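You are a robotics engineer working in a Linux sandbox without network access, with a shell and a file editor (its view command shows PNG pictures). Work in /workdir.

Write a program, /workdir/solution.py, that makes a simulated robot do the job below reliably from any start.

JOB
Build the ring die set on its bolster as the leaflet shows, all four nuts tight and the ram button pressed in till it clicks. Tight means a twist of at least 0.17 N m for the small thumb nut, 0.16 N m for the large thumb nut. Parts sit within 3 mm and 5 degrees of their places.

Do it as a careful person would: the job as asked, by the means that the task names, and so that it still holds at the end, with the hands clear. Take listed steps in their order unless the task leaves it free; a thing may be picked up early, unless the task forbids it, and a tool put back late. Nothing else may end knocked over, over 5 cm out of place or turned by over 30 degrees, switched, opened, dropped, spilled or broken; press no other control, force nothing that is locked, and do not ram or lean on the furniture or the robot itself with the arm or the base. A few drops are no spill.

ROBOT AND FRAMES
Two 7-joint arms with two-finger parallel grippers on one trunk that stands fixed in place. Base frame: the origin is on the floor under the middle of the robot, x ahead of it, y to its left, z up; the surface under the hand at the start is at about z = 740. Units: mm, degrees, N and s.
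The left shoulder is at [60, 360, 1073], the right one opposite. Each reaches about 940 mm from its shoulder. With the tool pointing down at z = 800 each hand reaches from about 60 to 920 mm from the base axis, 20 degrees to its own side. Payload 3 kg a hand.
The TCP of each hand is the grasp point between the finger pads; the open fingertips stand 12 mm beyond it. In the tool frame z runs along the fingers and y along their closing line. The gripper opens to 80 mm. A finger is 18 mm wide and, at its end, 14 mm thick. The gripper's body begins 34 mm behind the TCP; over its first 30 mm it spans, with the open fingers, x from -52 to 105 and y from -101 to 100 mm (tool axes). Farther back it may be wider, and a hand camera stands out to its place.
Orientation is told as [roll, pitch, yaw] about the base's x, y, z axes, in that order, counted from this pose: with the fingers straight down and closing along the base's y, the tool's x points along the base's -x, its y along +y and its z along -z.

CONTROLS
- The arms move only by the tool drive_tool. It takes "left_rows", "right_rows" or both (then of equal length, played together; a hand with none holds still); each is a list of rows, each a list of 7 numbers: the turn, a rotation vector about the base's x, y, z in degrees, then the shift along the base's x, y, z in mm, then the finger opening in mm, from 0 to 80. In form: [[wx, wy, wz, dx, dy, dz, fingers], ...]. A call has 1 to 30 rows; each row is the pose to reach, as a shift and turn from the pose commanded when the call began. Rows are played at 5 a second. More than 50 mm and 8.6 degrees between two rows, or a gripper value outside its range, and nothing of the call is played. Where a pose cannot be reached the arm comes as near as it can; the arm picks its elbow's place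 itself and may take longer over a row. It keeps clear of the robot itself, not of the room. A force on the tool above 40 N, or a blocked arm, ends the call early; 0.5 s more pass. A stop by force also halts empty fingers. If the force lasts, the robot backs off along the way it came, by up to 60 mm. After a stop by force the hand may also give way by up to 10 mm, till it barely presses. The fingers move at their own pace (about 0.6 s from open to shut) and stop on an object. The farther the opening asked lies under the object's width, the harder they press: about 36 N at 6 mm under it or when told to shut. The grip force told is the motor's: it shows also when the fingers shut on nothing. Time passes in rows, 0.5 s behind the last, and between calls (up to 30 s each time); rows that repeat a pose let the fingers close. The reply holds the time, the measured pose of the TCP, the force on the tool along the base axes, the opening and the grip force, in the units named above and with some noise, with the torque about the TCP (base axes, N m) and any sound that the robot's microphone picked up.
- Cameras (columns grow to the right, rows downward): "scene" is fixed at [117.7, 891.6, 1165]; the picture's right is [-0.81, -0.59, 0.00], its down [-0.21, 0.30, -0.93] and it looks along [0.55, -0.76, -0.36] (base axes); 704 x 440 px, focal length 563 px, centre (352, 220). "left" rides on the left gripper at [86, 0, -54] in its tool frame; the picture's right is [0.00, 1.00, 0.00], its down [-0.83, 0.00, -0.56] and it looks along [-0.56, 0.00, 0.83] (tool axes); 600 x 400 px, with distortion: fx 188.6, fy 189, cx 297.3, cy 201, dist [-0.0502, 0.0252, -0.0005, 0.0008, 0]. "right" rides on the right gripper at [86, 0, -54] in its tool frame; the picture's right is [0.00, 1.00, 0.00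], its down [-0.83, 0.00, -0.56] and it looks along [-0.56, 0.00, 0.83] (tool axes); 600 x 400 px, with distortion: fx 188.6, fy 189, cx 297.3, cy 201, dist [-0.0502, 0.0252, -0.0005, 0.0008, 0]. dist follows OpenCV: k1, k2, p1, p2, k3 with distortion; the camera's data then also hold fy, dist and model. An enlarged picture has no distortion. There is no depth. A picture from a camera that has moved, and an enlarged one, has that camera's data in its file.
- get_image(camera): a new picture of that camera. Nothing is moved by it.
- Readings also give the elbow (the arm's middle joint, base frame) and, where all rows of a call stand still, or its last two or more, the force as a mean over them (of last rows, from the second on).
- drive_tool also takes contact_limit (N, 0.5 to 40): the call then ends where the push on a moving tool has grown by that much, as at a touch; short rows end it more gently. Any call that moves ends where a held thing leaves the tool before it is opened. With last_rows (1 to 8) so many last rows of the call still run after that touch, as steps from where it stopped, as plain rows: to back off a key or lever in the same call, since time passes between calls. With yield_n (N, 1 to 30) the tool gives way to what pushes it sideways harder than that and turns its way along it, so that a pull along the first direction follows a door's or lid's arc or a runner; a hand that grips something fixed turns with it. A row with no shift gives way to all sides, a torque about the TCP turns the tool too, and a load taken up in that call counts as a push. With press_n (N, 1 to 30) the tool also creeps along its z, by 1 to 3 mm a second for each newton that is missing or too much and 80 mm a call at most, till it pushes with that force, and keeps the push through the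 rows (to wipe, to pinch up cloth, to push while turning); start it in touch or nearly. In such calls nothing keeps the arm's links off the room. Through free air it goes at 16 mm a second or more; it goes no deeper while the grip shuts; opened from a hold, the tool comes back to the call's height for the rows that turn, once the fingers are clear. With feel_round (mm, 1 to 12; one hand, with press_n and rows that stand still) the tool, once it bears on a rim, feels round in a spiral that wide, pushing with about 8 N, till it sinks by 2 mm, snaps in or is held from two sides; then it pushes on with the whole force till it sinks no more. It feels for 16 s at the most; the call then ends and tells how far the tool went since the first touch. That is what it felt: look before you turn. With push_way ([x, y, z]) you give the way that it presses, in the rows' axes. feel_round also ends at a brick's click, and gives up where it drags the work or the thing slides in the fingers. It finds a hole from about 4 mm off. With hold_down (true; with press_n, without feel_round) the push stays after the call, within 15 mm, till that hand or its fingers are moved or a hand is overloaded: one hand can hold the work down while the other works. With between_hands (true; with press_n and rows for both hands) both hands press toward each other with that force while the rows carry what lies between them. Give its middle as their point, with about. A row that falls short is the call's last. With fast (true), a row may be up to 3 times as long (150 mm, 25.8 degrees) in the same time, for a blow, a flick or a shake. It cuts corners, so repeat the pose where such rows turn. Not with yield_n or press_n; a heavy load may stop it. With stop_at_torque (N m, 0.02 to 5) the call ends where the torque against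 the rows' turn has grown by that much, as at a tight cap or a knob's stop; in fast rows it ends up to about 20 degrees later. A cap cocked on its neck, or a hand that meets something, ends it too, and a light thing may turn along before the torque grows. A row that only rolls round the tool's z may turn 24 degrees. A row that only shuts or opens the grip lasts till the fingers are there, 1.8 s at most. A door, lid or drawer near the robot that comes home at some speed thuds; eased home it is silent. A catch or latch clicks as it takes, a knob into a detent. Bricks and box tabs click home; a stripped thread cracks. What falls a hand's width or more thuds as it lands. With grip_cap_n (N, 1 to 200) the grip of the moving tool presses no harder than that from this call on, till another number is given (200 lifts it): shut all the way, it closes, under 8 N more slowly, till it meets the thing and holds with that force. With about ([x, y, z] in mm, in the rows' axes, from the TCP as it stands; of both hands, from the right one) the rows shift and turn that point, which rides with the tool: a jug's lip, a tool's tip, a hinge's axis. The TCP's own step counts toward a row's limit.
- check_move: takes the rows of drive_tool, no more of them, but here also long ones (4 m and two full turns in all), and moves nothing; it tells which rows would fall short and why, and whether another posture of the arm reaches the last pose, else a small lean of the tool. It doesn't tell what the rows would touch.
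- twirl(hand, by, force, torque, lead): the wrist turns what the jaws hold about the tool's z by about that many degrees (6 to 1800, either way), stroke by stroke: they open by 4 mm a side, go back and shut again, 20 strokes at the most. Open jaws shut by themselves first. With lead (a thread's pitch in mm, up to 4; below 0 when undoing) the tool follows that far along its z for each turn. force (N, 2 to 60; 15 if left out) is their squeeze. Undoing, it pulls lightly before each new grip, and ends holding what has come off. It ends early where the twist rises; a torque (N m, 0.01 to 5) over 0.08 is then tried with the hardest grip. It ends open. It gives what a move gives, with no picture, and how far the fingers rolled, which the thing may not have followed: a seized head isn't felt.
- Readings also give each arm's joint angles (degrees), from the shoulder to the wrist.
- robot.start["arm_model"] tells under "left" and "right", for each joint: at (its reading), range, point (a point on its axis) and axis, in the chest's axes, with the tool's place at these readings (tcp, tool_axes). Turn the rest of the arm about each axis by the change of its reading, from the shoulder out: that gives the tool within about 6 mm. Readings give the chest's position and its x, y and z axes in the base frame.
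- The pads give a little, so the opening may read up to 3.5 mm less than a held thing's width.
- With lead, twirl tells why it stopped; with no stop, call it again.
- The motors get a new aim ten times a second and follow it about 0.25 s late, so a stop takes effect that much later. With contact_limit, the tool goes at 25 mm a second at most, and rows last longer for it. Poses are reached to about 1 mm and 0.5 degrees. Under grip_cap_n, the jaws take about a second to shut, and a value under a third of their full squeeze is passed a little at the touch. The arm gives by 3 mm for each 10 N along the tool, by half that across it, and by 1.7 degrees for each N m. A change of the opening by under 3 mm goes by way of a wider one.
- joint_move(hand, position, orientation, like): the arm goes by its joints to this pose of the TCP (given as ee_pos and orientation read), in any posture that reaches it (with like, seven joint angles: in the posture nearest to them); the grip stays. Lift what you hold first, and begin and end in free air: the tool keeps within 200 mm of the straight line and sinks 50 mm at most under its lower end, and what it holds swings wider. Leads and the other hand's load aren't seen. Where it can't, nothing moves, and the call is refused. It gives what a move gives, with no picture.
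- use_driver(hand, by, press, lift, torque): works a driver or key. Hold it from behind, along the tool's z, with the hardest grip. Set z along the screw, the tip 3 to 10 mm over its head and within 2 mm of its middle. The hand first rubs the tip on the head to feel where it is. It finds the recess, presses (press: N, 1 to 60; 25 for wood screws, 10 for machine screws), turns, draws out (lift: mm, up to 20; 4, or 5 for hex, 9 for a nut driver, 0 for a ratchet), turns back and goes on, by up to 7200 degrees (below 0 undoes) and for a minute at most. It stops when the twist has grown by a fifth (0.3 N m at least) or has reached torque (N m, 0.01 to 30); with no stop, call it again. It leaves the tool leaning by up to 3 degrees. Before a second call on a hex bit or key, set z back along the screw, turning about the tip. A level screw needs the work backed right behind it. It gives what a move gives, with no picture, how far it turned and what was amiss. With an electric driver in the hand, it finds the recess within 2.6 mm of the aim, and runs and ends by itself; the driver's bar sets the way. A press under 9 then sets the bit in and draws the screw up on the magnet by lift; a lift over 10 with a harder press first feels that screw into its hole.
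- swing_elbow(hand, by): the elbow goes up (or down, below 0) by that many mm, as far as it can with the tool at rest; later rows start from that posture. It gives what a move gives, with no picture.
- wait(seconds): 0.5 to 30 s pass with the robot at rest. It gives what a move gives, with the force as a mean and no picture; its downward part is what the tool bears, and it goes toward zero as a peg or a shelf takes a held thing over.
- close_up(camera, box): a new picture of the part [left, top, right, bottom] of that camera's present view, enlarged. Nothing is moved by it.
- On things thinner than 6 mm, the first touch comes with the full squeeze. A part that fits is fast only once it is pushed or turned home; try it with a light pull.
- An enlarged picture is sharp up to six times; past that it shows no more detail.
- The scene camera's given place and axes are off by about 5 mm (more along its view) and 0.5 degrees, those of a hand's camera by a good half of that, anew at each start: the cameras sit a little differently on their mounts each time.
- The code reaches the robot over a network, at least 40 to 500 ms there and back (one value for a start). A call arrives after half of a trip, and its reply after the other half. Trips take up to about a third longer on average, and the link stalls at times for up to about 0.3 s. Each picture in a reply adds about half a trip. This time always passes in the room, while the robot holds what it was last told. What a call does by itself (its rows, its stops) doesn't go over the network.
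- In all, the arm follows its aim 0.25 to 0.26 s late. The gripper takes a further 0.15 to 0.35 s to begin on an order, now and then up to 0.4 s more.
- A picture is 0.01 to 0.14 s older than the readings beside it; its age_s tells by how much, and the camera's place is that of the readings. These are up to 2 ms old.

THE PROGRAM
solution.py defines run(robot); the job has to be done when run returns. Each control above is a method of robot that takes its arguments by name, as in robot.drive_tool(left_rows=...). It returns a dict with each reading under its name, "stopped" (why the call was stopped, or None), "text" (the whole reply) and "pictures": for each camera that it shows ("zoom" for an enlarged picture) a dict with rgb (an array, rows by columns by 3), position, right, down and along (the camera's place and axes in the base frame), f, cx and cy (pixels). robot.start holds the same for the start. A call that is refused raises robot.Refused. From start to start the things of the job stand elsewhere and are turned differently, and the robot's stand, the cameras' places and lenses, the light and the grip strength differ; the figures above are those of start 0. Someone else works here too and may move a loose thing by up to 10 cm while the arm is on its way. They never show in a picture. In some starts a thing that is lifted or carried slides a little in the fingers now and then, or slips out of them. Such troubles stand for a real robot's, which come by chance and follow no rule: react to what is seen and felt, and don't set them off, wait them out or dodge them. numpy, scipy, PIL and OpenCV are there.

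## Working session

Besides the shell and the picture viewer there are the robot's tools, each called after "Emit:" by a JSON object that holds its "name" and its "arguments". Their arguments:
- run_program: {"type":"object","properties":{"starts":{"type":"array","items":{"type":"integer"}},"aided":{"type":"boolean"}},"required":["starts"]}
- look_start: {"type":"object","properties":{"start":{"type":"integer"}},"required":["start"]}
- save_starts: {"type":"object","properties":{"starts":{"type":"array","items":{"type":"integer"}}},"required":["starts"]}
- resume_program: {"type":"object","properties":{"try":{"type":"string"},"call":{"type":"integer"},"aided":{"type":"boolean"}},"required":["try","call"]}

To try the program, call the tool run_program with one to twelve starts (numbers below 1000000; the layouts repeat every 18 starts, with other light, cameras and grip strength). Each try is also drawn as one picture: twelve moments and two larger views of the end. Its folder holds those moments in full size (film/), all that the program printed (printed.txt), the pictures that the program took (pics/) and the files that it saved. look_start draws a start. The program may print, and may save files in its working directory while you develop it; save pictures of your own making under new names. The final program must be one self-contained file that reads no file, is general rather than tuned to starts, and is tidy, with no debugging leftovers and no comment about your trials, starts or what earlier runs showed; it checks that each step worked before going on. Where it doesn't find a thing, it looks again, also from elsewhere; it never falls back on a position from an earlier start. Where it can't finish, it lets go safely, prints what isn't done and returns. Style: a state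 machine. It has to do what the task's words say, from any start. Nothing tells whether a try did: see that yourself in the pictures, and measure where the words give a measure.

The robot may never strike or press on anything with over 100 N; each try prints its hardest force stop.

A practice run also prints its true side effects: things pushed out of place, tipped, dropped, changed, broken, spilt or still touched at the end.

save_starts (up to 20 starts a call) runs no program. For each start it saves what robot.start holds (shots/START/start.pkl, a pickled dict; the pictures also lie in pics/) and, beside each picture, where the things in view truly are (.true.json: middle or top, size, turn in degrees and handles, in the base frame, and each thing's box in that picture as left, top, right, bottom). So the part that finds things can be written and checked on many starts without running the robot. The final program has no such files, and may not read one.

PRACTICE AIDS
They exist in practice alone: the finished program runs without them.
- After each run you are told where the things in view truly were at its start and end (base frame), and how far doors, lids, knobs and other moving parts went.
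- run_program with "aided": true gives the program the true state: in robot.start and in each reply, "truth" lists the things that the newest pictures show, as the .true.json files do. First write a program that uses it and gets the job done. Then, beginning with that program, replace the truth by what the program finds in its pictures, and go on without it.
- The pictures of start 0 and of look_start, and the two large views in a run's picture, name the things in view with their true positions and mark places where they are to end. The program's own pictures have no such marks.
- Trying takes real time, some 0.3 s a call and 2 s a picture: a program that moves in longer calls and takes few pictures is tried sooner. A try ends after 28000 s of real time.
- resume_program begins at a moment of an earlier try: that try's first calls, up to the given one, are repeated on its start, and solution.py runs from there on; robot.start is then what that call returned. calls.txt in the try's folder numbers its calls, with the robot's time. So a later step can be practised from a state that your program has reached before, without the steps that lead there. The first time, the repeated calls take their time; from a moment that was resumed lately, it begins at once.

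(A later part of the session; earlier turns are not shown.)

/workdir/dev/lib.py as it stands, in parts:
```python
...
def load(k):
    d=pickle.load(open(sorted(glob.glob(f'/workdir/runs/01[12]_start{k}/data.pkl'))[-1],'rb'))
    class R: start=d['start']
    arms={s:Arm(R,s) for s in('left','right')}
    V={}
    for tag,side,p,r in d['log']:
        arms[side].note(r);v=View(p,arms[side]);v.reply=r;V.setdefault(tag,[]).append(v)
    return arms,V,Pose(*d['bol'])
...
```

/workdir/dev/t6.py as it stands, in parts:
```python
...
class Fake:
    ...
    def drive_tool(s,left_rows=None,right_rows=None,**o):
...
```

View /workdir/runs/022_start360/film.png

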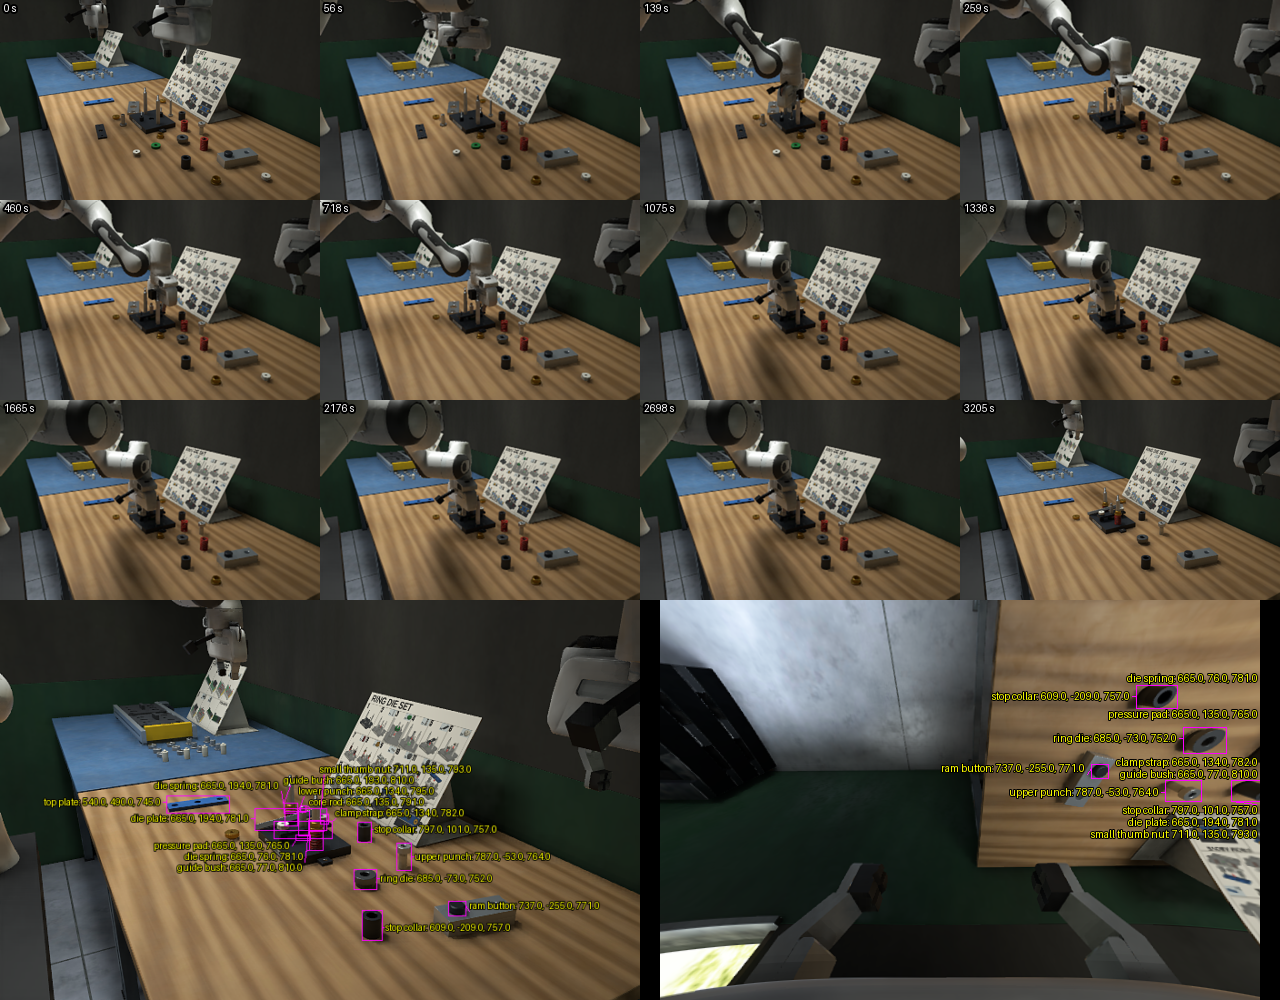

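```bash
cd /workdir/runs; grep -n "==" 022_start360/log.txt | cut -c1-100; awk '/== small/{n++} n==2' 022_start360/log.txt | cut -c1-200 | head -50; echo ...;  awk '/== small/{n++} n==2' 022_start360/log.txt | grep -B14 "== die spring" | head -20| cut -c1-200
```

```text
34:== core rod [773.7 157.4] tilt 0 t 91.2
45:== pressure pad [585.1 -55.1] tilt 0 t 141.6
56:== lower punch [550.0 169.6] tilt 0 t 169.8
67:== clamp strap [448.7 153.9] tilt 0 t 196.1
78:== small thumb nut [503.4 -71.2] tilt 0 t 222.6
127:== small thumb nut [776.0 -370.3] tilt 0 t 759.3
303:== die spring [745.6 4.9] tilt 0 t 2708.7
315:== die spring [724.2 -149.4] tilt 0 t 2741
327:== guide bush [634.1 1.0] tilt 0 t 2772.9
339:== guide bush [641.4 -311.7] tilt 0 t 2807
351:== die plate [662.5 322.3] tilt 0 t 2841.1
== small thumb nut [776.0 -370.3] tilt 0 t 759.3
at left [659.3 539.5 1066.7] [-18.6 13.6 2.1 101.4 -0.50 64.9 -16.4]
at right [777.5 -370.9 817.8] [1.7 47.9 -3.2 84.9 3.3 46.8 4.9]
hover right direct True cost 2.06 yaw -7.5 lean 0 score 0.82 [0.20 -0.40 0.00] room [25.0 23.6]
gripped 23.8 23.64 F [-0.08 0.20 -0.01] miss [1.0 -0.65 -0.60]
in hand 0.74 [-0.05 -0.12 -0.37] 1.21
at right [620.8 134.6 827.8] [39.5 52.9 2.7 73.9 -3.1 53.0 43.1]
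carried 23.8 yaw 0.16 room [5.4 14.2]
in hand 0.75 [-0.03 -0.10 0.16] 0.46
slide [-0.08 -0.15 0.16] [-0.35 0.29 0.01]
lowered stopped in row 5 (ri off [1.5 0.23 14.8] level 60.8 F [-0.20 0.20 0.20]
KEYS {'the right tool went since the first touch': '[-1.4, 0.1, -8.7]'}
felt stopped in row 3 (right hand): it sank and bears again, or is held from two sides; the commanded pose is now the measured one off [0.11 0.36 5.8] F [-2.1 -0.66 5.8]
lowered stopped in row 3 (ri off [0.15 0.35 5.8] level 51.79 F [0.30 0.90 0.30]
arc -12.1 12.9 from 51.79
strokes 51.45 twist 0.01 F [-0.10 0.10 -0.90] 24.5 None t 809.2
strokes 51.1 twist 0.02 F [-4.1 1.6 -0.40] 24.5 None t 822.4
strokes 50.75 twist -0.03 F [1.4 4.6 -0.20] 24.5 None t 836.1
strokes 50.41 twist 0.04 F [-0.30 4.2 -0.40] 24 None t 849.3
strokes 50.06 twist 0.02 F [-2.4 0.70 2.8] 23.9 None t 862.3
strokes 49.71 twist 0.02 F [-0.40 5.3 0.00] 24.1 None t 876
strokes 49.36 twist -0.03 F [0.30 3.5 0.50] 24.1 None t 889.4
strokes 49.02 twist 0 F [0.00 3.7 -0.10] 24 None t 903.8
strokes 48.67 twist 0 F [-3.2 1.0 0.30] 23.6 None t 916.1
strokes 48.32 twist 0.03 F [-1.0 4.4 0.30] 23.6 None t 929.4
strokes 47.98 twist 0.01 F [0.10 4.4 0.10] 23.6 None t 942.7
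strokes 47.63 twist 0 F [-0.70 3.7 1.2] 23.6 None t 955.9
strokes 47.28 twist 0.01 F [-3.5 0.50 1.3] 23.6 None t 969
strokes 46.93 twist 0 F [-2.4 1.5 0.20] 24.3 None t 982.6
strokes 46.59 twist 0 F [-3.2 1.8 0.60] 24.3 None t 995.6
strokes 46.24 twist -0.02 F [1.3 2.5 0.30] 24.5 None t 1009
strokes 45.89 twist 0.04 F [-1.7 0.30 0.60] 24.4 None t 1022.1
strokes 45.54 twist 0.05 F [-1.0 3.1 0.10] 24.4 None t 1034.7
strokes 45.2 twist -0.06 F [-0.30 2.4 1.2] 24 None t 1047.8
not tight [0.10 0.15 0.10 0.13 0.13 0.06 0.10 0.09 0.09 0.09 0.05] [-1.6 5.1 0.20] grip 20.3
strokes 44.85 twist 0.08 F [-1.2 4.6 -0.50] 24.6 None t 1075.9
not tight [-0.09 0.00 0.06 0.20 0.14 0.11 0.11 0.21 0.12 0.15 0.09] [-0.30 4.5 1.5] grip 20.1
strokes 44.5 twist 0.14 F [0.80 3.3 0.50] 24.3 None t 1103.9
not tight [-0.03 0.01 0.04 -0.01 0.13 0.15 0.15 0.14 0.07 0.13 0.12] [0.40 3.3 -0.10] grip 19.5
strokes 44.16 twist 0.18 F [-2.3 1.1 0.20] 24.5 None t 1130.5
not tight [-0.03 0.04 -0.01 0.00 -0.02 0.20 0.22 0.14 0.13 0.12 0.15] [-3.8 0.50 -0.20] grip 20.5
strokes 43.81 twist 0.14 F [1.2 4.8 -0.20] 24.3 None t 1158
not tight [-0.01 0.00 0.03 -0.02 -0.05 -0.01 0.15 0.21 0.15 0.15 0.14] [0.30 4.9 0.40] grip 20.3
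strokes 43.46 twist 0.22 F [-1.4 4.0 -0.50] 24.2 None t 1186.5
not tight [0.08 -0.02 0.01 -0.02 0.03 0.07 0.14 0.10 0.17 0.18 0.18] [1.0 6.2 0.40] grip 19.9
strokes 43.11 twist 0.14 F [-2.0 -0.10 2.4] 24 None t 1214.6
not tight [0.13 0.07 0.03 0.12 -0.01 -0.02 0.07 0.09 0.16 0.20 0.16] [-1.9 4.9 -1.7] grip 20
strokes 42.77 twist 0.16 F [0.10 3.1 0.10] 24 None t 1242.7
not tight [0.06 0.04 0.03 0.09 0.02 -0.02 -0.04 0.10 0.18 0.18 0.12] [-1.3 2.8 -0.60] grip 20
strokes 42.42 twist 0.15 F [-2.3 3.6 0.60] 24.1 None t 1268.9
...
not tight [0.15 0.25 0.19 0.15 0.12 0.12 0.10 0.06 0.09 0.07 0.04 -0.02] [-1.5 4.3 -0.30] grip 19.6
strokes 43.5 twist -0.01 F [0.10 2.5 -0.50] 24.3 None t 2555.5
not tight [0.14 0.17 0.18 0.20 0.13 0.20 0.14 0.15 0.10 -0.04 0.05 0.03] [1.2 3.8 -1.0] grip 20.3
strokes 43.14 twist -0.03 F [2.0 4.0 0.00] 24 None t 2583.4
not tight [0.16 0.22 0.16 0.10 0.12 0.17 0.11 0.10 -0.02 0.06 0.00 -0.07] [0.70 5.2 -0.40] grip 19.9
strokes 42.78 twist -0.05 F [0.30 4.1 0.30] 23.7 None t 2611.9
not tight [0.14 0.20 0.15 0.20 0.16 0.08 0.07 0.03 0.04 0.04 0.02 0.00] [1.1 2.2 -0.40] grip 20.3
strokes 42.42 twist 0.04 F [2.6 4.0 0.30] 24.3 None t 2640.7
not tight [0.09 0.17 0.09 0.18 0.04 0.10 0.09 0.10 0.10 0.15 0.05 0.08] [0.70 4.9 -0.40] grip 20.3
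strokes 42.06 twist 0.05 F [-0.40 4.0 -0.50] 23.9 None t 2669.9
not tight [0.15 0.19 0.21 0.21 0.15 0.15 0.13 0.05 0.11 0.05 0.13 0.03] [0.00 4.4 0.80] grip 19.3
strokes 41.7 twist 0.05 F [-0.60 4.3 -0.60] 24.1 None t 2698.9
TIGHT [0.23 0.28 0.18] [-0.70 3.4 -1.1] grip 20.2
placed 0.76 [-0.05 0.03 -0.04] 
== die spring [745.6 4.9] tilt 0 t 2708.7
at right [661.0 -542.1 1068.0] [-4.7 14.3 -13.4 100.7 3.5 65.3 -19.0]
at left [745.5 6.8 843.2] [21.5 57.7 9.2 63.2 -9.1 59.7 31.1]
hover left direct True cost 0 yaw 0 lean 0 score 0.75 [0.04 -0.44 -0.00] room [16.0 25.0]
gripped 27.5 27.92 F [0.02 0.35 0.46] miss [-1.0 -1.0 0.40]
in hand 0.85 [-0.12 -0.06 0.03] 0.7
```

```bash
cd /workdir/runs; grep -B8 -A12 TRAVEL 022_start365/log.txt | cut -c1-420; echo; grep -B14 -A14 STUCK 022_start365/log.txt | cut -c1-200; echo;  grep -B14 -A14 STUCK 022_start371/log.txt | cut -c1-200; grep "GRIP STOP" -A4 022_start373/log.txt | cut -c1-400
```

```text
at left [846.9 304.2 912.2] [-8.0 60.4 24.3 51.1 -22.4 72.2 -147.9]
SEARCH [858.8 309.0] 65 2 ['clamp strap'] clamp strap [863.9 304.5 744.0] 0 0.85
== clamp strap [863.9 304.5] tilt 0 t 271.1
at left [841.8 274.5 813.6] [-3.4 66.9 18.6 52.5 -19.1 63.2 -114.3]
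hover left direct True cost 15.36 yaw -127.36 lean 0 score 0.89 [0.18 0.24 -0.00] room [25.0 18.1]
gripped 33.7 34 F [0.10 -0.07 -0.05] miss [0.56 1.3 0.20]
in hand 0.9 [0.04 -0.45 -0.24] 0.67
KEYS {'stops so far': '1, the hardest at 55 N'}
TRAVEL time: 295.7 | left_ee_pos: [604.8, 9.3, 893.5] | left_orientation: [-2.0, 1.5, -176.9] | left_ft_force: [-1.1, 1.1, -1.4] | left_moment: [0.05, 0.02, 0.04] | left_finger_gap: 33.7 | left_finger_force: 35.5 | left_joint angles: [2.8, 34.5, 34.0, 103.7, -27.9, 50.1, -126.2] | left_elbow: [292.0, 300.6, 1295.8] | right_ee_pos: [659.1, -539.2, 1068.1] | right_orientation: [-0.2, 0.0, 0.1] | right_ft_force: [0.5, -
at left [583.2 -14.4 856.5] [4.7 38.2 33.9 104.6 -28.5 46.3 -126.7]
carried 33.7 yaw -179.98 room [11.5 3.5]
in hand 0.91 [0.33 0.08 0.88] 0.49
slide [0.35 0.11 0.89] [0.41 -0.22 0.12]
SLID [0.35 0.11 0.89] -0.22
at left [580.8 -14.9 857.9] [4.7 37.7 34.0 105.3 -28.6 45.7 -126.4]
carried 33.7 yaw -179.98 room [11.6 4.1]
in hand 0.91 [0.29 -0.05 -0.12] 0.08
slide [0.29 -0.04 -0.12] [0.08 -0.01 0.03]
lowered stopped in row 18 (l off [-0.49 0.43 -0.70] level 37.3 F [0.70 -0.20 -3.5]
placed 0.74 [0.06 0.17 -0.48] 
== small thumb nut [746.4 -17.7] tilt 0 t 312.8

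in hand 0.79 [-0.02 -0.28 0.50] 0.81
at right [615.6 -15.8 927.4] [12.1 29.0 22.1 102.4 -13.7 51.1 40.1]
carried 27 yaw 0.02 room [3.0 25.0]
in hand 0.81 [-0.02 -0.30 0.15] 0.39
slide [-0.18 -0.11 0.15] [0.29 0.26 -0.00]
lowered stopped in row 7 (ri off [-0.96 0.34 36.5] level 123.1 F [0.10 -0.90 -0.60]
KEYS {'the right tool went since the first touch': '[-0.8, -1.1, -2.6]'}
felt None off [-0.27 -1.0 33.4] F [1.4 0.15 7.2]
lowered stopped in row 3 (ri off [-1.8 -0.83 33.6] level 120.2 F [0.30 -0.60 0.10]
felt None off [-3.1 0.89 32.9] F [0.77 0.86 7.1]
lowered stopped in row 3 (ri off [-2.9 1.5 32.6] level 119.2 F [-0.80 0.20 2.1]
felt None off [-1.9 -0.66 31.5] F [1.1 -0.40 7.1]
lowered stopped in row 3 (ri off [-2.8 -1.1 31.5] level 118.11 F [0.90 -0.60 1.5]
felt None off [-1.9 -3.8 31.3] F [0.48 1.2 7.2]
STUCK
in hand 0.25 [0.01 -0.08 -0.49] 0.2
in hand 0.25 [0.01 -0.09 -0.49] 0.16
spot [430.9 -18.8 792.0] yaw 0 lean 0 tilt 0.2 cost 0
at right [431.7 -18.3 819.5] [22.3 20.9 18.5 135.5 -15.9 25.6 53.8]
put down None [1.1 -1.9 -2.8] [0.80 1.0 -0.80]
== upper punch [432.6 -21.1] tilt 0 t 1636.3
at right [431.8 -20.8 849.2] [20.3 16.2 20.8 136.8 -12.0 28.3 50.7]
hover right direct True cost 0 yaw 0.2 lean 0 score 0.22 [0.26 0.56 -0.00] room [25.0 25.0]
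at right [445.3 -22.3 912.7] [17.9 8.6 23.2 134.7 -5.6 37.3 45.0]
at right [426.4 -10.0 912.6] [8.2 8.8 35.1 135.6 -8.4 37.4 -70.5]
SEARCH [432.6 -21.1] 65 2 ['upper punch'] upper punch [461.6 -20.3 753.6] 81 0.62
== upper punch [426.7 -20.3] tilt 81 t 1647.9
unconfirmed left [471.2 -20.3 756.4] yaw 0.06 lean [-0.03 25.0 0.00] 17 [-4.0 14.6 -14.1 100.9 4.0 65.0 -19.2] left hand would fall short: row 14, 15, 16, 17 (row 14: the arm would meet the other arm;
at right [660.6 -540.1 1063.8] [-24.2 14.1 8.2 101.2 -2.2 64.8 -15.4]

SEARCH [707.1 -68.5] 65 2 ['clamp strap'] clamp strap [712.7 -65.4 744.0] 0 0.78
== clamp strap [712.7 -65.4] tilt 0 t 252.6
at left [659.2 539.8 1065.9] [-12.8 13.7 -4.3 101.3 1.2 65.0 -17.4]
at right [704.9 -32.4 811.5] [13.2 51.5 17.7 82.0 -18.5 49.3 -63.4]
hover right direct True cost 5.82 yaw 100.1 lean 0 score 0.8 [0.21 0.07 0.00] room [24.0 12.2]
gripped 33.7 34 F [0.03 0.08 0.22] miss [-1.1 -2.1 -1.3]
in hand 0.81 [0.19 -0.64 -0.10] 1.35
at right [580.0 82.8 853.7] [11.7 44.7 34.1 94.4 -30.6 50.3 -122.3]
carried 33.7 yaw 180.06 room [11.4 3.3]
in hand 0.91 [-0.17 -0.15 0.52] 0.52
slide [-0.14 -0.14 0.52] [0.06 -0.51 0.01]
lowered stopped in row 8 (ri off [-1.1 -2.2 41.4] level 79.44 F [0.10 0.50 -2.4]
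KEYS {'the right tool went since the first touch': '[3.2, -5.6, -1.5]'}
felt None off [2.7 -5.9 40.8] F [-0.39 0.11 5.7]
STUCK
in hand 0.89 [0.03 0.01 -1.3] 2.29
slide [-0.13 0.04 -1.2] [0.45 2.2 0.13]
SLID [-0.13 0.04 -1.2] 2.24
in hand 0.89 [0.01 -0.05 -0.03] 0.23
slide [0.00 -0.03 -0.02] [0.19 0.12 0.05]
spot [338.6 -2.0 752.8] yaw 180 lean 2 tilt 0.14 cost 0.02
at right [338.1 -2.7 782.9] [11.0 26.2 34.0 141.9 -37.4 21.5 -102.2]
put down touch [-0.42 -0.26 0.25] [1.0 0.10 -1.3]
at right [357.4 -1.8 857.5] [-0.70 14.6 48.0 143.3 -23.4 28.8 -113.1]
at right [382.3 6.6 857.4] [23.4 13.3 24.0 139.8 -11.2 28.4 16.5]
SEARCH [371.9 -2.2] 65 2 ['clamp strap'] clamp strap [372.3 -2.1 744.0] 0 0.79
== clamp strap [372.3 -2.1] tilt 0 t 322.1
at right [407.8 -1.7 814.3] [31.1 20.4 13.2 137.0 -11.6 23.3 53.9]
hover right direct True cost 0.4 yaw 0.47 lean 0 score 0.87 [0.15 -0.43 -0.00] room [25.0 25.0]
GRIP STOP time: 1069.8 | left_ee_pos: [775.8, 413.4, 764.1] | left_orientation: [-0.1, 0.0, 15.5] | left_ft_force: [0.3, 0.4, 0.5] | left_moment: [-0.05, 0.0, 0.04] | left_finger_gap: 63.8 | left_finger_force: 0.0 | left_joint angles: [-0.5, 54.3, -4.7, 82.0, 5.7, 43.9, 8.2] | left_elbow: [362.9, 369.3, 1192.4] | right_ee_pos:
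at left [793.9 419.3 912.7] [0.30 43.4 -6.6 77.7 5.0 59.1 13.0]
at left [774.3 403.2 912.6] [-17.8 40.6 18.3 84.8 -14.1 56.8 -116.0]
SEARCH [781.1 414.5] 65 2 ['die plate'] die plate [862.5 416.7 746.0] 0 0.89
== die plate [862.5 416.7] tilt 0 t 1080.4
```

```bash
cd /workdir/runs; for d in 022_*; do echo $d; grep -E "^(arc|TIGHT|not tight|RETAKE)" $d/log.txt | awk '/^not tight/{n++; if(n>3) next} /^arc/{n=0} {print}' | cut -c1-190 | head -22; done
```

```text
022_start360
arc -192.9 -166.9 from 51.9
not tight [-0.02 0.00 0.03 0.07 0.10 0.12 0.15 0.20 0.20 0.13 0.21 0.20] [-1.9 1.5 0.20] grip 20.5
not tight [0.12 0.06 0.01 0.08 0.08 0.01 0.00 -0.02 0.08 0.13 0.18 0.12] [-0.90 3.9 0.30] grip 19.6
not tight [0.12 0.11 0.12 0.08 0.05 0.05 0.03 0.01 0.02 0.15 0.13 0.26] [-1.2 2.7 1.3] grip 20.5
TIGHT [0.15 0.23 0.23 0.18] [0.50 -1.0 0.00] grip 19.9
arc -12.1 12.9 from 51.79
not tight [0.10 0.15 0.10 0.13 0.13 0.06 0.10 0.09 0.09 0.09 0.05] [-1.6 5.1 0.20] grip 20.3
not tight [-0.09 0.00 0.06 0.20 0.14 0.11 0.11 0.21 0.12 0.15 0.09] [-0.30 4.5 1.5] grip 20.1
not tight [-0.03 0.01 0.04 -0.01 0.13 0.15 0.15 0.14 0.07 0.13 0.12] [0.40 3.3 -0.10] grip 19.5
RETAKE 46.14
arc -12.84 13.16 from 46.14
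not tight [0.14 0.06 0.12 0.13 0.03 0.08 -0.06 -0.03 0.13 0.06 0.17 0.18] [-0.60 3.5 -0.20] grip 19.6
not tight [0.12 0.16 0.07 0.08 0.05 0.04 0.03 -0.04 0.01 0.16 0.17 0.18] [1.1 4.0 0.40] grip 20
not tight [0.13 0.11 0.00 0.07 0.01 0.03 0.07 0.04 0.05 0.09 0.16 0.22] [-3.1 1.9 0.00] grip 19.7
RETAKE 45.96
arc -12.1 12.9 from 45.86
not tight [0.11 0.13 0.14 0.10 0.09 0.03 -0.06 0.06 -0.01 0.05 0.10] [-1.1 4.2 0.20] grip 20.2
not tight [0.16 0.08 0.13 0.10 0.05 0.06 0.10 0.02 -0.01 -0.05 0.10] [0.60 8.3 -0.40] grip 19.8
not tight [0.14 0.12 0.11 0.05 0.09 0.04 0.05 0.08 -0.01 -0.02 0.01] [-2.0 4.5 0.40] grip 20
RETAKE 46.14
arc -12.84 13.16 from 46.14
not tight [0.18 0.16 0.11 0.13 0.07 0.02 0.10 0.11 0.05 -0.01 -0.03 0.00] [-1.7 3.9 0.90] grip 20.1
022_start361
arc -12.3 12.7 from 51.9
TIGHT [0.16 0.19 0.05 0.12 0.00 0.03 0.14 0.25 0.16 0.24] [0.10 -1.1 0.30] grip 34.5
arc -12.4 12.6 from 51.8
not tight [0.12 0.10 0.04 0.02 0.21 0.12 0.23 0.09 0.09 0.15 0.22] [0.60 -5.8 1.7] grip 33.9
not tight [0.17 0.07 0.05 0.04 0.00 0.06 0.05 0.10 0.14 0.20 0.25] [4.4 -1.5 0.70] grip 33.5
TIGHT [0.27 0.21 0.26] [0.20 1.1 0.80] grip 33.9
arc -82.3 52.7 from 132
TIGHT [0.40 0.39] [4.2 -0.30 0.40] grip 33.9
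arc -81.3 53.7 from 131.5
TIGHT [-0.02 -0.01 0.33 0.54] [3.6 -2.0 -0.20] grip 34.2
022_start362
arc -13 13 from 52.2
not tight [0.09 0.05 0.02 0.07 0.05 0.07 0.08 0.13 0.05 0.06 0.06 -0.02] [0.30 -4.7 -0.20] grip 27.1
TIGHT [-0.03 0.20 0.19 0.18 0.22 0.20 0.22] [1.6 -4.4 1.9] grip 27
arc -13 13 from 51.8
TIGHT [0.15 0.19 0.19 0.15 0.17 0.27 0.17 0.20] [2.0 -3.0 -0.60] grip 27.1
arc -157.1 -22.1 from 131.6
TIGHT [0.43 0.41] [1.1 -3.9 -1.1] grip 27.2
arc -97.2 37.8 from 131.7
TIGHT [0.31 0.30 0.20] [-1.0 -0.50 -1.2] grip 26.6
022_start363
arc -13 13 from 51.8
TIGHT [0.19 0.11 0.11 0.15 0.23 0.26] [-0.10 3.8 0.80] grip 30.3
arc -13.3 12.7 from 52.2
TIGHT [0.13 0.22 0.14 0.21 0.18 0.18 0.25 0.22] [-5.5 2.9 0.70] grip 30
arc -157.1 -22.1 from 131.7
TIGHT [0.02 0.03 0.21 0.40] [2.8 -0.20 0.20] grip 30
arc -97.1 37.9 from 131.6
TIGHT [0.29 0.28 0.27] [-4.3 4.1 -0.20] grip 30
022_start364
arc -193.1 -167.1 from 51.6
not tight [0.09 0.14 0.09 0.09 0.08 0.14 0.09 0.04 0.09 0.06 0.04 0.00] [-0.40 -6.2 -0.20] grip 20.9
not tight [0.02 -0.05 0.07 0.10 0.11 0.17 0.15 0.15 0.11 0.08 0.07 0.10] [1.0 -0.40 -0.40] grip 21.1
TIGHT [0.05 0.00 0.02 0.03 0.10 0.25 0.20 0.23] [1.9 -5.1 0.50] grip 21.1
arc 167.1 193.1 from 51.9
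not tight [0.02 0.02 0.07 0.14 0.17 0.09 0.10 0.12 0.19 0.19 0.15 0.12] [2.7 -3.1 0.50] grip 21.4
not tight [0.15 0.08 0.06 0.07 0.12 0.02 -0.06 -0.03 0.10 0.14 0.14 0.16] [1.7 -1.7 0.00] grip 20.7
not tight [0.12 0.10 0.07 0.05 0.07 0.05 0.03 0.01 -0.07 0.05 0.13 0.13] [0.40 -2.9 1.0] grip 20.6
RETAKE 46.69
arc 166.9 192.9 from 46.69
not tight [0.19 0.18 0.16 0.13 0.07 0.05 0.08 0.10 0.07 0.07 0.03 0.02] [0.40 -3.6 2.3] grip 20.7
not tight [0.18 0.15 0.11 0.12 0.12 0.10 0.04 0.08 0.09 0.06 0.02 -0.02] [0.40 -0.30 0.20] grip 20.5
not tight [0.16 0.16 0.22 0.21 0.08 0.14 0.09 0.11 0.04 0.06 0.01 -0.06] [-2.8 -3.2 1.6] grip 20.9
TIGHT [0.09 0.19 0.28 0.21] [1.3 -3.9 -0.10] grip 20.7
arc -156.9 -21.9 from 131.9
TIGHT [0.18 0.15 0.15 0.16 0.11 0.07 0.10 0.08 0.02 -0.06 -0.05 0.08 0.33 0.19 0.26] [0.30 0.30 0.40] grip 21
arc -121.9 13.1 from 131.7
TIGHT [-0.10 -0.05 0.17 0.23 0.19 0.23] [-0.80 -0.50 0.00] grip 20.6
022_start365
arc 167.3 192.3 from 52.1
TIGHT [0.09 0.02 0.02 0.05 0.16 0.20 0.20 0.25] [-0.10 0.90 0.80] grip 36.4
arc 167.7 192.7 from 52.2
TIGHT [0.23 0.24 0.12 0.22 0.20 0.31] [-2.4 4.4 -0.40] grip 36
arc -167.1 -32.1 from 132.1
TIGHT [0.12 0.04 0.03 -0.07 0.06 0.26 0.46] [-0.20 -0.70 -1.2] grip 36.5
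arc -97.2 37.8 from 131
TIGHT [0.22 0.16 0.12 0.07 0.00 -0.03 0.21 0.18 0.24 0.28] [0.50 0.00 -0.40] grip 36.7
022_start366
arc -193 -167 from 52
not tight [0.02 -0.01 0.05 -0.03 -0.02 0.00 0.03 -0.03 0.00 -0.02 0.03 -0.04] [3.6 -6.0 1.0] grip 35.9
not tight [0.03 0.01 0.00 0.04 0.02 0.04 -0.01 -0.01 0.02 -0.02 -0.01 0.00] [3.8 -6.7 0.00] grip 36.2
not tight [0.02 0.01 0.00 0.02 0.03 0.02 0.01 0.01 0.03 0.01 0.04 -0.02] [0.90 -6.2 -0.60] grip 36.2
RETAKE 45.56
arc -192.83 -166.83 from 45.56
TIGHT [0.22 0.19 0.41] [2.3 -5.0 0.80] grip 35.3
arc -192.8 -166.8 from 52.2
not tight [0.05 -0.02 0.01 0.02 0.01 0.00 -0.03 0.06 -0.01 0.03 -0.01 0.00] [2.0 -7.5 -0.50] grip 35.9
not tight [-0.01 -0.06 0.01 -0.03 0.03 0.05 0.00 -0.03 -0.01 0.02 0.00 0.01] [-1.1 -5.7 -0.10] grip 36.5
not tight [-0.04 0.02 0.04 0.01 0.06 0.07 0.04 0.03 0.03 0.09 0.04 0.05] [-1.4 -5.1 0.10] grip 36.3
TIGHT [0.11 0.09 0.09 0.14 0.26 0.15 0.24] [5.2 -8.4 0.70] grip 36.4
arc -156.7 -21.7 from 132.1
TIGHT [0.37 0.45] [0.10 0.30 2.3] grip 35.6
arc -127 8 from 131.6
TIGHT [0.21 0.25 0.21] [0.90 -3.3 -0.20] grip 36.3
022_start367
arc 167.1 193.1 from 52.2
TIGHT [0.14 0.28 0.19 0.17] [-1.9 -5.0 1.9] grip 35.8
arc 167.7 192.7 from 52.3
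TIGHT [0.12 -0.08 0.14 0.19 0.28 0.23] [-1.1 -4.4 3.5] grip 35.7
arc -196.8 -61.8 from 131.6
TIGHT [0.30 0.32 0.16] [-4.1 -1.8 -0.10] grip 36.5
arc -137.1 -2.1 from 131.4
TIGHT [0.22 0.14 0.11 0.02 -0.01 0.17 0.22 0.25] [1.2 -6.4 0.10] grip 35.6
022_start368
arc -13.2 12.8 from 50.9
not tight [0.04 0.04 0.01 -0.01 0.05 0.01 0.01 0.01 0.02 -0.07 0.01 0.02] [-0.40 -0.50 3.0] grip 40.6
not tight [-0.04 0.03 -0.02 0.02 0.00 0.03 -0.03 -0.02 -0.02 -0.02 -0.01 -0.02] [-1.8 -3.6 6.3] grip 40.8
TIGHT [0.15 0.12 0.21 0.20 0.22 0.16 0.29] [1.1 -2.7 -0.30] grip 40.7
arc -12.4 12.6 from 52
TIGHT [0.15 0.16 0.14 0.13 0.21 0.24 0.29] [1.7 -5.3 0.20] grip 41.1
arc -156.9 -21.9 from 132
TIGHT [0.07 0.01 0.08 0.27 0.43] [-1.5 -3.9 -0.70] grip 40.6
arc -97.5 37.5 from 131.5
TIGHT [0.21 0.13 0.12 -0.02 -0.02 0.23 0.34 0.59] [1.3 -0.50 3.3] grip 41.2
022_start371
arc -13.1 12.9 from 52.3
TIGHT [0.07 0.13 0.07 0.09 0.12 0.21 0.19 0.26] [-1.9 2.2 0.30] grip 37.1
arc -12.9 13.1 from 52
TIGHT [0.05 0.12 0.14 0.16 0.36] [0.50 6.4 -0.40] grip 37
arc -157 -22 from 131.9
TIGHT [0.59 0.55] [0.40 3.8 -0.10] grip 37.2
arc -126.9 8.1 from 132.2
TIGHT [0.02 0.09 0.27 0.23 0.48] [-1.2 5.3 3.3] grip 36.7
022_start373
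arc -13 13 from 51.8
TIGHT [-0.01 0.03 0.11 0.15 0.26 0.10 0.17 0.30 0.23] [0.40 0.20 0.30] grip 30.8
arc -13.2 12.8 from 51.9
TIGHT [0.03 0.02 0.20 0.23 0.19 0.22] [-1.6 -1.4 0.70] grip 30.8
arc -157.1 -22.1 from 131.8
TIGHT [0.09 -0.01 -0.03 0.12 0.20 0.22 0.26] [2.8 -4.0 0.20] grip 30.8
arc -102 33 from 131.5
TIGHT [0.21 0.23 0.17 0.15 0.05 0.06 0.00 0.11 0.31 0.40] [1.4 -4.5 2.2] grip 31.5
022_start377
arc -12.8 13.2 from 52
not tight [0.00 -0.02 0.03 -0.02 0.03 0.03 0.02 0.00 0.03 0.02 0.00 0.04] [-1.6 -4.5 -0.70] grip 25.3
not tight [-0.03 0.01 0.01 -0.02 -0.04 -0.02 -0.02 0.02 0.01 0.01 0.02 -0.02] [-0.60 -3.9 1.6] grip 25
not tight [0.14 0.19 0.11 0.13 0.07 0.04 0.02 -0.02 0.10 0.10 0.15 0.20] [-1.5 -5.7 2.6] grip 25.1
TIGHT [0.13 0.22 0.29] [-0.30 -4.1 0.30] grip 25.4
arc -13.1 12.9 from 51.7
not tight [0.06 -0.02 0.01 0.03 -0.01 0.05 0.02 -0.02 0.01 0.01 0.00 0.03] [0.40 -4.3 0.00] grip 24.7
not tight [0.02 -0.02 -0.01 0.01 0.02 -0.01 -0.01 -0.02 0.03 0.01 -0.03 0.02] [-4.6 -6.6 1.5] grip 24.6
not tight [0.15 0.20 0.12 0.24 0.09 0.18 0.07 0.09 0.20 0.12 0.06 0.08] [1.6 -5.1 0.50] grip 24.5
TIGHT [0.10 0.14 0.16 0.31 0.25] [2.4 -1.2 0.20] grip 25.1
arc -157 -22 from 131.8
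TIGHT [0.11 0.07 0.05 0.00 0.10 0.18 0.24 0.21 0.26] [-2.3 -2.7 -0.10] grip 25.2
arc -107 28 from 131.7
TIGHT [0.05 0.04 0.04 0.34 0.34] [2.6 -4.3 0.10] grip 25.1
```

```bash
cd /workdir/runs; awk '/== small/{n++} n==2' 022_start368/log.txt | cut -c1-150 | sed -n 1,40p; head -5 022_start368/calls.txt | cut -c1-200; python3 - <<'EOF'
import json,glob
f=sorted(glob.glob('/workdir/shots/0/pics/*left*.true.json')+glob.glob('/workdir/shots/0/pics/*scene*.true.json'))
t=json.load(open(f[0]));t=t if isinstance(t,list) else t['things']
print([x for x in t if 'nut' in x['name']][:1])
EOF
```

```text
== small thumb nut [854.9 -414.1] tilt 0 t 565.3
at right [853.8 -413.1 817.1] [-14.7 71.1 24.2 45.5 -24.8 67.1 -18.7]
hover right direct True cost 8.72 yaw 22.5 lean 0 score 0.75 [-0.43 -0.28 0.00] room [25.0 21.6]
gripped 23.9 23.64 F [-0.03 0.30 -0.03] miss [0.02 0.39 -0.10]
in hand 0.71 [-0.05 0.02 -0.58] 1.31
at right [568.8 -113.5 828.0] [-6.2 29.9 31.0 122.6 -26.9 34.1 44.4]
carried 23.9 yaw -0.1 room [5.9 15.0]
in hand 0.7 [-0.03 0.06 0.14] 0.2
slide [-0.06 0.07 0.14] [0.07 0.19 -0.00]
lowered stopped in row 7 (ri off [-0.60 -0.51 6.0] level 52 F [0.20 0.10 0.60]
arc -12.4 12.6 from 52
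strokes 51.65 twist 0 F [2.2 -3.0 0.10] 24.3 None t 605.2
strokes 51.31 twist -0.04 F [0.40 -4.4 -0.20] 24.2 None t 619.7
strokes 50.96 twist -0.02 F [-1.8 -5.3 2.5] 24.2 None t 633
strokes 50.61 twist -0.02 F [-0.60 -2.9 -0.70] 24.3 None t 646.5
strokes 50.27 twist 0 F [-0.90 -3.5 0.80] 24.3 None t 659.7
strokes 49.92 twist -0.01 F [-1.5 -3.0 -0.70] 24.3 None t 672.9
strokes 49.57 twist -0.02 F [-4.7 -6.5 4.0] 24.3 None t 686.2
strokes 49.22 twist 0.03 F [3.4 -3.2 -0.10] 24.3 None t 700.1
strokes 48.88 twist 0.02 F [0.30 -5.4 -0.10] 24.3 None t 714
strokes 48.53 twist -0.04 F [1.1 -3.8 0.10] 24.2 None t 727.7
strokes 48.18 twist 0.02 F [2.7 -3.9 -0.90] 24.1 None t 741.2
strokes 47.83 twist -0.03 F [0.50 -3.0 0.00] 24.7 None t 755.3
strokes 47.49 twist 0.02 F [0.90 -4.3 -0.50] 24 None t 768.4
strokes 47.14 twist 0.02 F [-0.20 -3.9 -0.30] 24.7 None t 782.8
strokes 46.79 twist -0.01 F [0.80 -5.2 0.10] 24.7 None t 796.3
strokes 46.45 twist 0 F [1.8 -4.0 -0.30] 24.7 None t 809.8
strokes 46.1 twist -0.01 F [-2.0 -4.4 0.70] 24.6 None t 823.6
strokes 45.75 twist 0.09 F [1.0 -2.9 0.50] 24.6 None t 837.9
strokes 45.4 twist 0.1 F [-2.1 -5.1 2.7] 24.1 None t 851.8
TIGHT [0.15 0.16 0.14 0.13 0.21 0.24 0.29] [1.7 -5.3 0.20] grip 41.1
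placed 0.66 [-0.11 0.02 -0.02] 
== die spring [742.0 -187.2] tilt 0 t 868.2
at right [742.1 -186.5 842.5] [-6.0 46.4 24.9 88.4 -23.2 50.3 12.1]
hover right direct True cost 0.17 yaw 15 lean 0 score 0.73 [-0.34 0.18 -0.00] room [25.0 25.0]
gripped 26.7 27.92 F [0.13 -0.26 0.35] miss [-0.35 1.1 1.3]
in hand 0.79 [-0.12 0.05 -0.05] 0.41
at right [615.5 -55.5 935.1] [-2.9 28.0 34.9 106.5 -19.6 51.9 21.4]
carried 26.7 yaw 19.9 room [9.0 18.6]
in hand 0.79 [-0.15 0.04 0.32] 0.63
1 2.5 s drive_tool
2 6.1 s drive_tool
3 6.3 s close_up
4 8.8 s drive_tool
5 9.0 s close_up
[{'name': 'small thumb nut', 'centre': [504.0, -71.0, 748.0], 'size': [25.0, 25.0, 15.0], 'yaw': 63.0, 'tilt': 0, 'foot_top_z': [740.0, 755.0], 'box': [142, 109, 159, 123]}]
```

```bash
cd /workdir/runs; awk '$2>805 && $2<872' 022_start368/calls.txt; echo; awk '/== small/{n++} n==1' 022_start360/log.txt | cut -c1-150 | sed -n 10,34p;  awk '$2>440 && $2<520' 022_start360/calls.txt | head -20; cat /workdir/dev/x_collect.py | head -20
```

```text
243 808.9 s drive_tool
244 809.8 s drive_tool
245 822.7 s drive_tool
246 823.6 s drive_tool
247 836.8 s drive_tool
248 837.9 s drive_tool
249 850.8 s drive_tool
250 851.8 s drive_tool
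251 855.3 s drive_tool
252 856.4 s drive_tool
253 857.5 s drive_tool
254 858.7 s drive_tool
255 859.8 s drive_tool
256 860.9 s drive_tool
257 862.1 s drive_tool
258 863.2 s drive_tool
259 865.4 s drive_tool
260 866.7 s drive_tool
261 868.2 s drive_tool
262 868.4 s close_up

lowered stopped in row 9 (le off [0.89 0.10 5.9] level 51.9 F [1.3 -0.20 0.60]
arc -192.9 -166.9 from 51.9
strokes 51.54 twist -0.05 F [2.2 2.5 -0.60] 24.7 None t 259.2
strokes 51.18 twist -0.01 F [2.4 1.3 -2.9] 24.7 None t 273.6
strokes 50.82 twist 0.06 F [-0.80 2.4 3.9] 24.7 None t 287.7
strokes 50.46 twist 0.03 F [-2.4 2.3 -0.80] 24.1 None t 300.6
strokes 50.09 twist -0.01 F [0.80 3.1 0.50] 24.6 None t 313.4
strokes 49.73 twist 0 F [1.0 2.4 -0.10] 24.8 None t 326.4
strokes 49.37 twist 0.05 F [0.90 3.3 0.10] 24.3 None t 339.3
strokes 49.01 twist 0.01 F [-0.60 0.70 -0.90] 23.9 None t 353.1
strokes 48.65 twist 0.01 F [2.4 3.3 0.60] 24.7 None t 366.2
strokes 48.29 twist 0.05 F [-1.2 1.8 0.00] 24.2 None t 379.3
strokes 47.93 twist -0.01 F [1.3 2.1 0.20] 24 None t 392.8
strokes 47.57 twist -0.02 F [-1.6 4.5 0.00] 24.5 None t 407.3
strokes 47.21 twist 0 F [2.3 1.5 -0.50] 24.5 None t 421.1
strokes 46.84 twist -0.02 F [-0.10 2.1 -0.60] 24 None t 434.4
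strokes 46.48 twist -0.01 F [-2.1 3.1 1.0] 24.4 None t 447.3
strokes 46.12 twist 0.02 F [1.4 1.9 -0.70] 24.6 None t 460.9
strokes 45.76 twist 0 F [1.7 2.1 -0.20] 23.9 None t 475
strokes 45.4 twist -0.01 F [0.90 0.40 -0.80] 24.9 None t 489.3
not tight [-0.02 0.00 0.03 0.07 0.10 0.12 0.15 0.20 0.20 0.13 0.21 0.20] [-1.9 1.5 0.20] grip 20.5
strokes 45.04 twist 0.14 F [0.60 2.1 -0.10] 23.9 None t 516.8
not tight [0.12 0.06 0.01 0.08 0.08 0.01 0.00 -0.02 0.08 0.13 0.18 0.12] [-0.90 3.9 0.30] grip 19.6
strokes 44.68 twist 0.2 F [0.10 2.2 3.4] 24 None t 544.4
not tight [0.12 0.11 0.12 0.08 0.05 0.05 0.03 0.01 0.02 0.15 0.13 0.26] [-1.2 2.7 1.3] grip 20.5
155 446.6 s drive_tool
156 447.3 s drive_tool
157 459.9 s drive_tool
158 460.9 s drive_tool
159 474.1 s drive_tool
160 475.0 s drive_tool
161 487.8 s drive_tool
162 489.3 s drive_tool
163 492.2 s drive_tool
164 493.4 s drive_tool
165 494.3 s drive_tool
166 495.3 s drive_tool
167 496.3 s drive_tool
168 497.2 s drive_tool
169 498.2 s drive_tool
170 499.2 s drive_tool
171 500.1 s drive_tool
172 501.1 s drive_tool
173 502.1 s drive_tool
174 503.0 s drive_tool
import pickle
def mk():
    cyl=[];box=[(0,0,68,85,0,20)]
    for s in(1,-1):
        cyl+=[(0,s*58,8,20,121),(0,s*58,3.85,121,141.5),(s*46,0,8.8,20,38),(s*46,0,2.8,38,61)];box.append((0,s*96,12,11,0,8))
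    return Shape(cyl,box,[(0,0,11.6,20)])
B=mk()
def run(robot):
    arms=[Arm(robot,s) for s in('left','right')]
    log=[];views=[]
    def keep(tag,a,v):
        log.append((tag,a.side,dict(rgb=v.rgb,f=v.focal,cx=v.centre[0]+.5,cy=v.centre[1]+.5,position=v.reported.p,right=v.reported.R[:,0],down=v.reported.R[:,1],along=v.reported.R[:,2]),{k:x for k,x in a.reply.items() if k not in('pictures','text')}))
        return v
    def park(a): a.go(tool_pose((420,480*a.sign,BENCH+320),0))
    park(arms[1])
    for a in arms:
        for i,x in enumerate((440,580,720)):
            for y in (100,300,500)[::(1 if (i%2==0)==(a.sign>0) else -1)]:
                st=a.go(tool_pose((x,y*a.sign,BENCH+326)))
                if st: print('stop',st)
```

```bash
cd /workdir; cp solution.py dev/sol_022.txt; cat > solution.py <<'EOF'
import numpy as np
S = "right"
def run(robot):
    st = dict(a=0.0)
    def rows(lst, **k):
        r = robot.drive_tool(**{S + "_rows": [[0, 0, float(a - st["a"]), 0, 0, 0, float(g)] for a, g in lst]}, **k)
        st["a"] = lst[-1][0]
        if r["stopped"]: print("STOP", r["stopped"])
        return r
    def tw(r): return r[S + "_moment"][2]
    def yaw():
        r = robot.close_up(camera=S, box=[200, 150, 400, 283]); t = r.get("truth"); t = t if isinstance(t, list) else t["things"]
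        p = np.array(robot.start[S + "_ee_pos"])
        n = [x for x in t if "nut" in x["name"] and np.linalg.norm(np.array(x["centre"][:2]) - p[:2]) < 9]
        return n[0]["yaw"] if n else None
    print("yaw0", yaw(), robot.start[S + "_orientation"])
    def reset(**k): rows([(st["a"], 29.5), (st["a"], 29.5), (12, 29.5), (24, 29.5), (24, 29.5), (24, 0), (24, 0), (24, 0)], **k)
    def slow(step, n=1):
        out = []
        for a in np.arange(24 - step, -0.1, -step):
            out.append(np.mean([tw(rows([(a, 0)] * 2)) for _ in range(n)]))
        return " ".join(f"{v*100:.0f}" for v in out)
    for i in range(8):
        reset(grip_cap_n=20); s = slow(2); print("slow", s, "nut", yaw())
    for i in range(4):
        reset(); r = rows([(0.5, 0)] * 2); print("row", tw(r), r[S + "_finger_force"], "nut", yaw())
    for i in range(4):
        reset(); r = rows([(0.5, 0)] * 2, fast=True); print("fast", tw(r), "nut", yaw())
    for i in range(3):
        reset(grip_cap_n=200); out = []
        for a in np.arange(23, -0.1, -1):
            v = np.mean([tw(rows([(a, 0)] * 2)) for _ in range(3)]); out.append(f"{v*100:.0f}/{yaw():.0f}")
        print("full", " ".join(out))
    for i in range(3):
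        reset(); r = rows([(0.5, 0)] * 2); print("row", tw(r), r[S + "_finger_force"], "nut", yaw())
    print([k for k in r if k != "pictures"])
EOF
```

```text
(no output)
```

Emit:
{"name": "resume_program", "arguments": {"try": "022_start368", "call": 246, "aided": true}}

```text
start 368: the program crashed; ended at 1016 s after 142 calls; force stops 0; side effects: none; picture: runs/023_start368/film.png
truly, at the start (base frame, mm): core rod middle [648.0, -219.0, 779.0], turned 37.0 degrees; pressure pad middle [489.0, -127.0, 745.0], turned 162.0 degrees; lower punch middle [420.0, -272.0, 765.0], turned -91.0 degrees; clamp strap middle [451.0, -40.0, 744.0], turned 87.0 degrees; die spring middle [870.0, -317.0, 761.0], turned 32.0 degrees; guide bush middle [739.0, -342.0, 748.0], turned -150.0 degrees; stop collar middle [486.0, -428.0, 757.0], turned 68.0 degrees; die spring middle [742.0, -187.0, 761.0], turned -32.0 degrees; guide bush middle [485.0, -220.0, 748.0], turned 139.0 degrees; stop collar middle [584.0, -339.0, 757.0], turned 159.0 degrees; die plate middle [843.0, 268.0, 746.0], turned 0.0 degrees; ring die middle [759.0, -22.0, 752.0], turned -150.0 degrees; top plate middle [532.0, 314.0, 745.0], turned 67.0 degrees; upper punch middle [770.0, -533.0, 764.0], turned 5.0 degrees; ram button middle [590.0, -540.0, 771.0], turned -169.0 degrees; small thumb nut middle [855.0, -414.0, 748.0], turned 168.0 degrees
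truly, at the end (base frame, mm): core rod middle [615.0, -114.0, 791.0], turned 9.0 degrees; pressure pad middle [615.0, -115.0, 765.0], turned 156.0 degrees; lower punch middle [615.0, -114.0, 795.0], turned -89.0 degrees; clamp strap middle [615.0, -115.0, 782.0], turned 90.0 degrees; die spring middle [870.0, -317.0, 761.0], turned 32.0 degrees; guide bush middle [739.0, -342.0, 748.0], turned -150.0 degrees; stop collar middle [486.0, -428.0, 757.0], turned 68.0 degrees; die spring middle [742.0, -187.0, 761.0], turned -32.0 degrees; guide bush middle [485.0, -220.0, 748.0], turned 139.0 degrees; stop collar middle [584.0, -339.0, 757.0], turned 159.0 degrees; die plate middle [843.0, 268.0, 746.0], turned 0.0 degrees; ring die middle [759.0, -22.0, 752.0], turned -150.0 degrees; top plate middle [532.0, 314.0, 745.0], turned 67.0 degrees; upper punch middle [770.0, -533.0, 764.0], turned 5.0 degrees; ram button middle [590.0, -540.0, 771.0], turned -169.0 degrees; small thumb nut middle [855.0, -414.0, 748.0], turned 168.0 degrees
yaw0 None [0.1, 0.0, -12.5]
slow 2 3 9 7 5 6 4 8 -5 5 -1 1 nut None
slow -4 2 3 9 6 8 5 1 5 3 5 5 nut None
slow 10 6 4 9 3 1 4 8 5 1 5 7 nut None
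slow 10 5 12 6 8 1 8 -8 7 10 6 5 nut None
slow 7 12 2 6 -1 1 3 1 -4 -6 5 7 nut None
slow 5 2 8 5 0 5 -1 5 10 -3 8 5 nut None
slow 5 4 6 9 7 7 6 3 6 -1 5 -4 nut None
slow 5 10 4 9 8 4 -2 0 -8 8 -1 4 nut None
row -0.04 20.4 nut None
row 0.02 20.9 nut None
row 0.05 20.4 nut None
row 0.02 20.5 nut None
fast -0.05 nut None
fast 0.03 nut None
fast -0.06 nut None
fast 0.08 nut None
Traceback (most recent call last):
  File "solution.py", line 32, in run
    v = np.mean([tw(rows([(a, 0)] * 2)) for _ in range(3)]); out.append(f"{v*100:.0f}/{yaw():.0f}")
                                                                                      ^^^^^^^^^^^
TypeError: unsupported format string passed to NoneType.__format__
```

```bash
cd /workdir; python3 - <<'EOF'
s=open('solution.py').read()
a=s.index('    def yaw():');b=s.index('    print("yaw0"')
s=s[:a]+'''    def yaw():
        p = np.array(robot.start[S + "_ee_pos"])
        for cam in (S, "scene", "left"):
            r = robot.get_image(camera=cam); t = r.get("truth"); t = t if isinstance(t, list) else t["things"]
            n = [x for x in t if "nut" in x["name"] and np.linalg.norm(np.array(x["centre"][:2]) - p[:2]) < 9]
            if n: return n[0]["yaw"]
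        print([(x["name"], x["centre"]) for x in t]); return np.nan
'''+s[b:]
s=s.replace('range(8)','range(14)')
open('solution.py','w').write(s)
EOF
```

```text
(no output)
```

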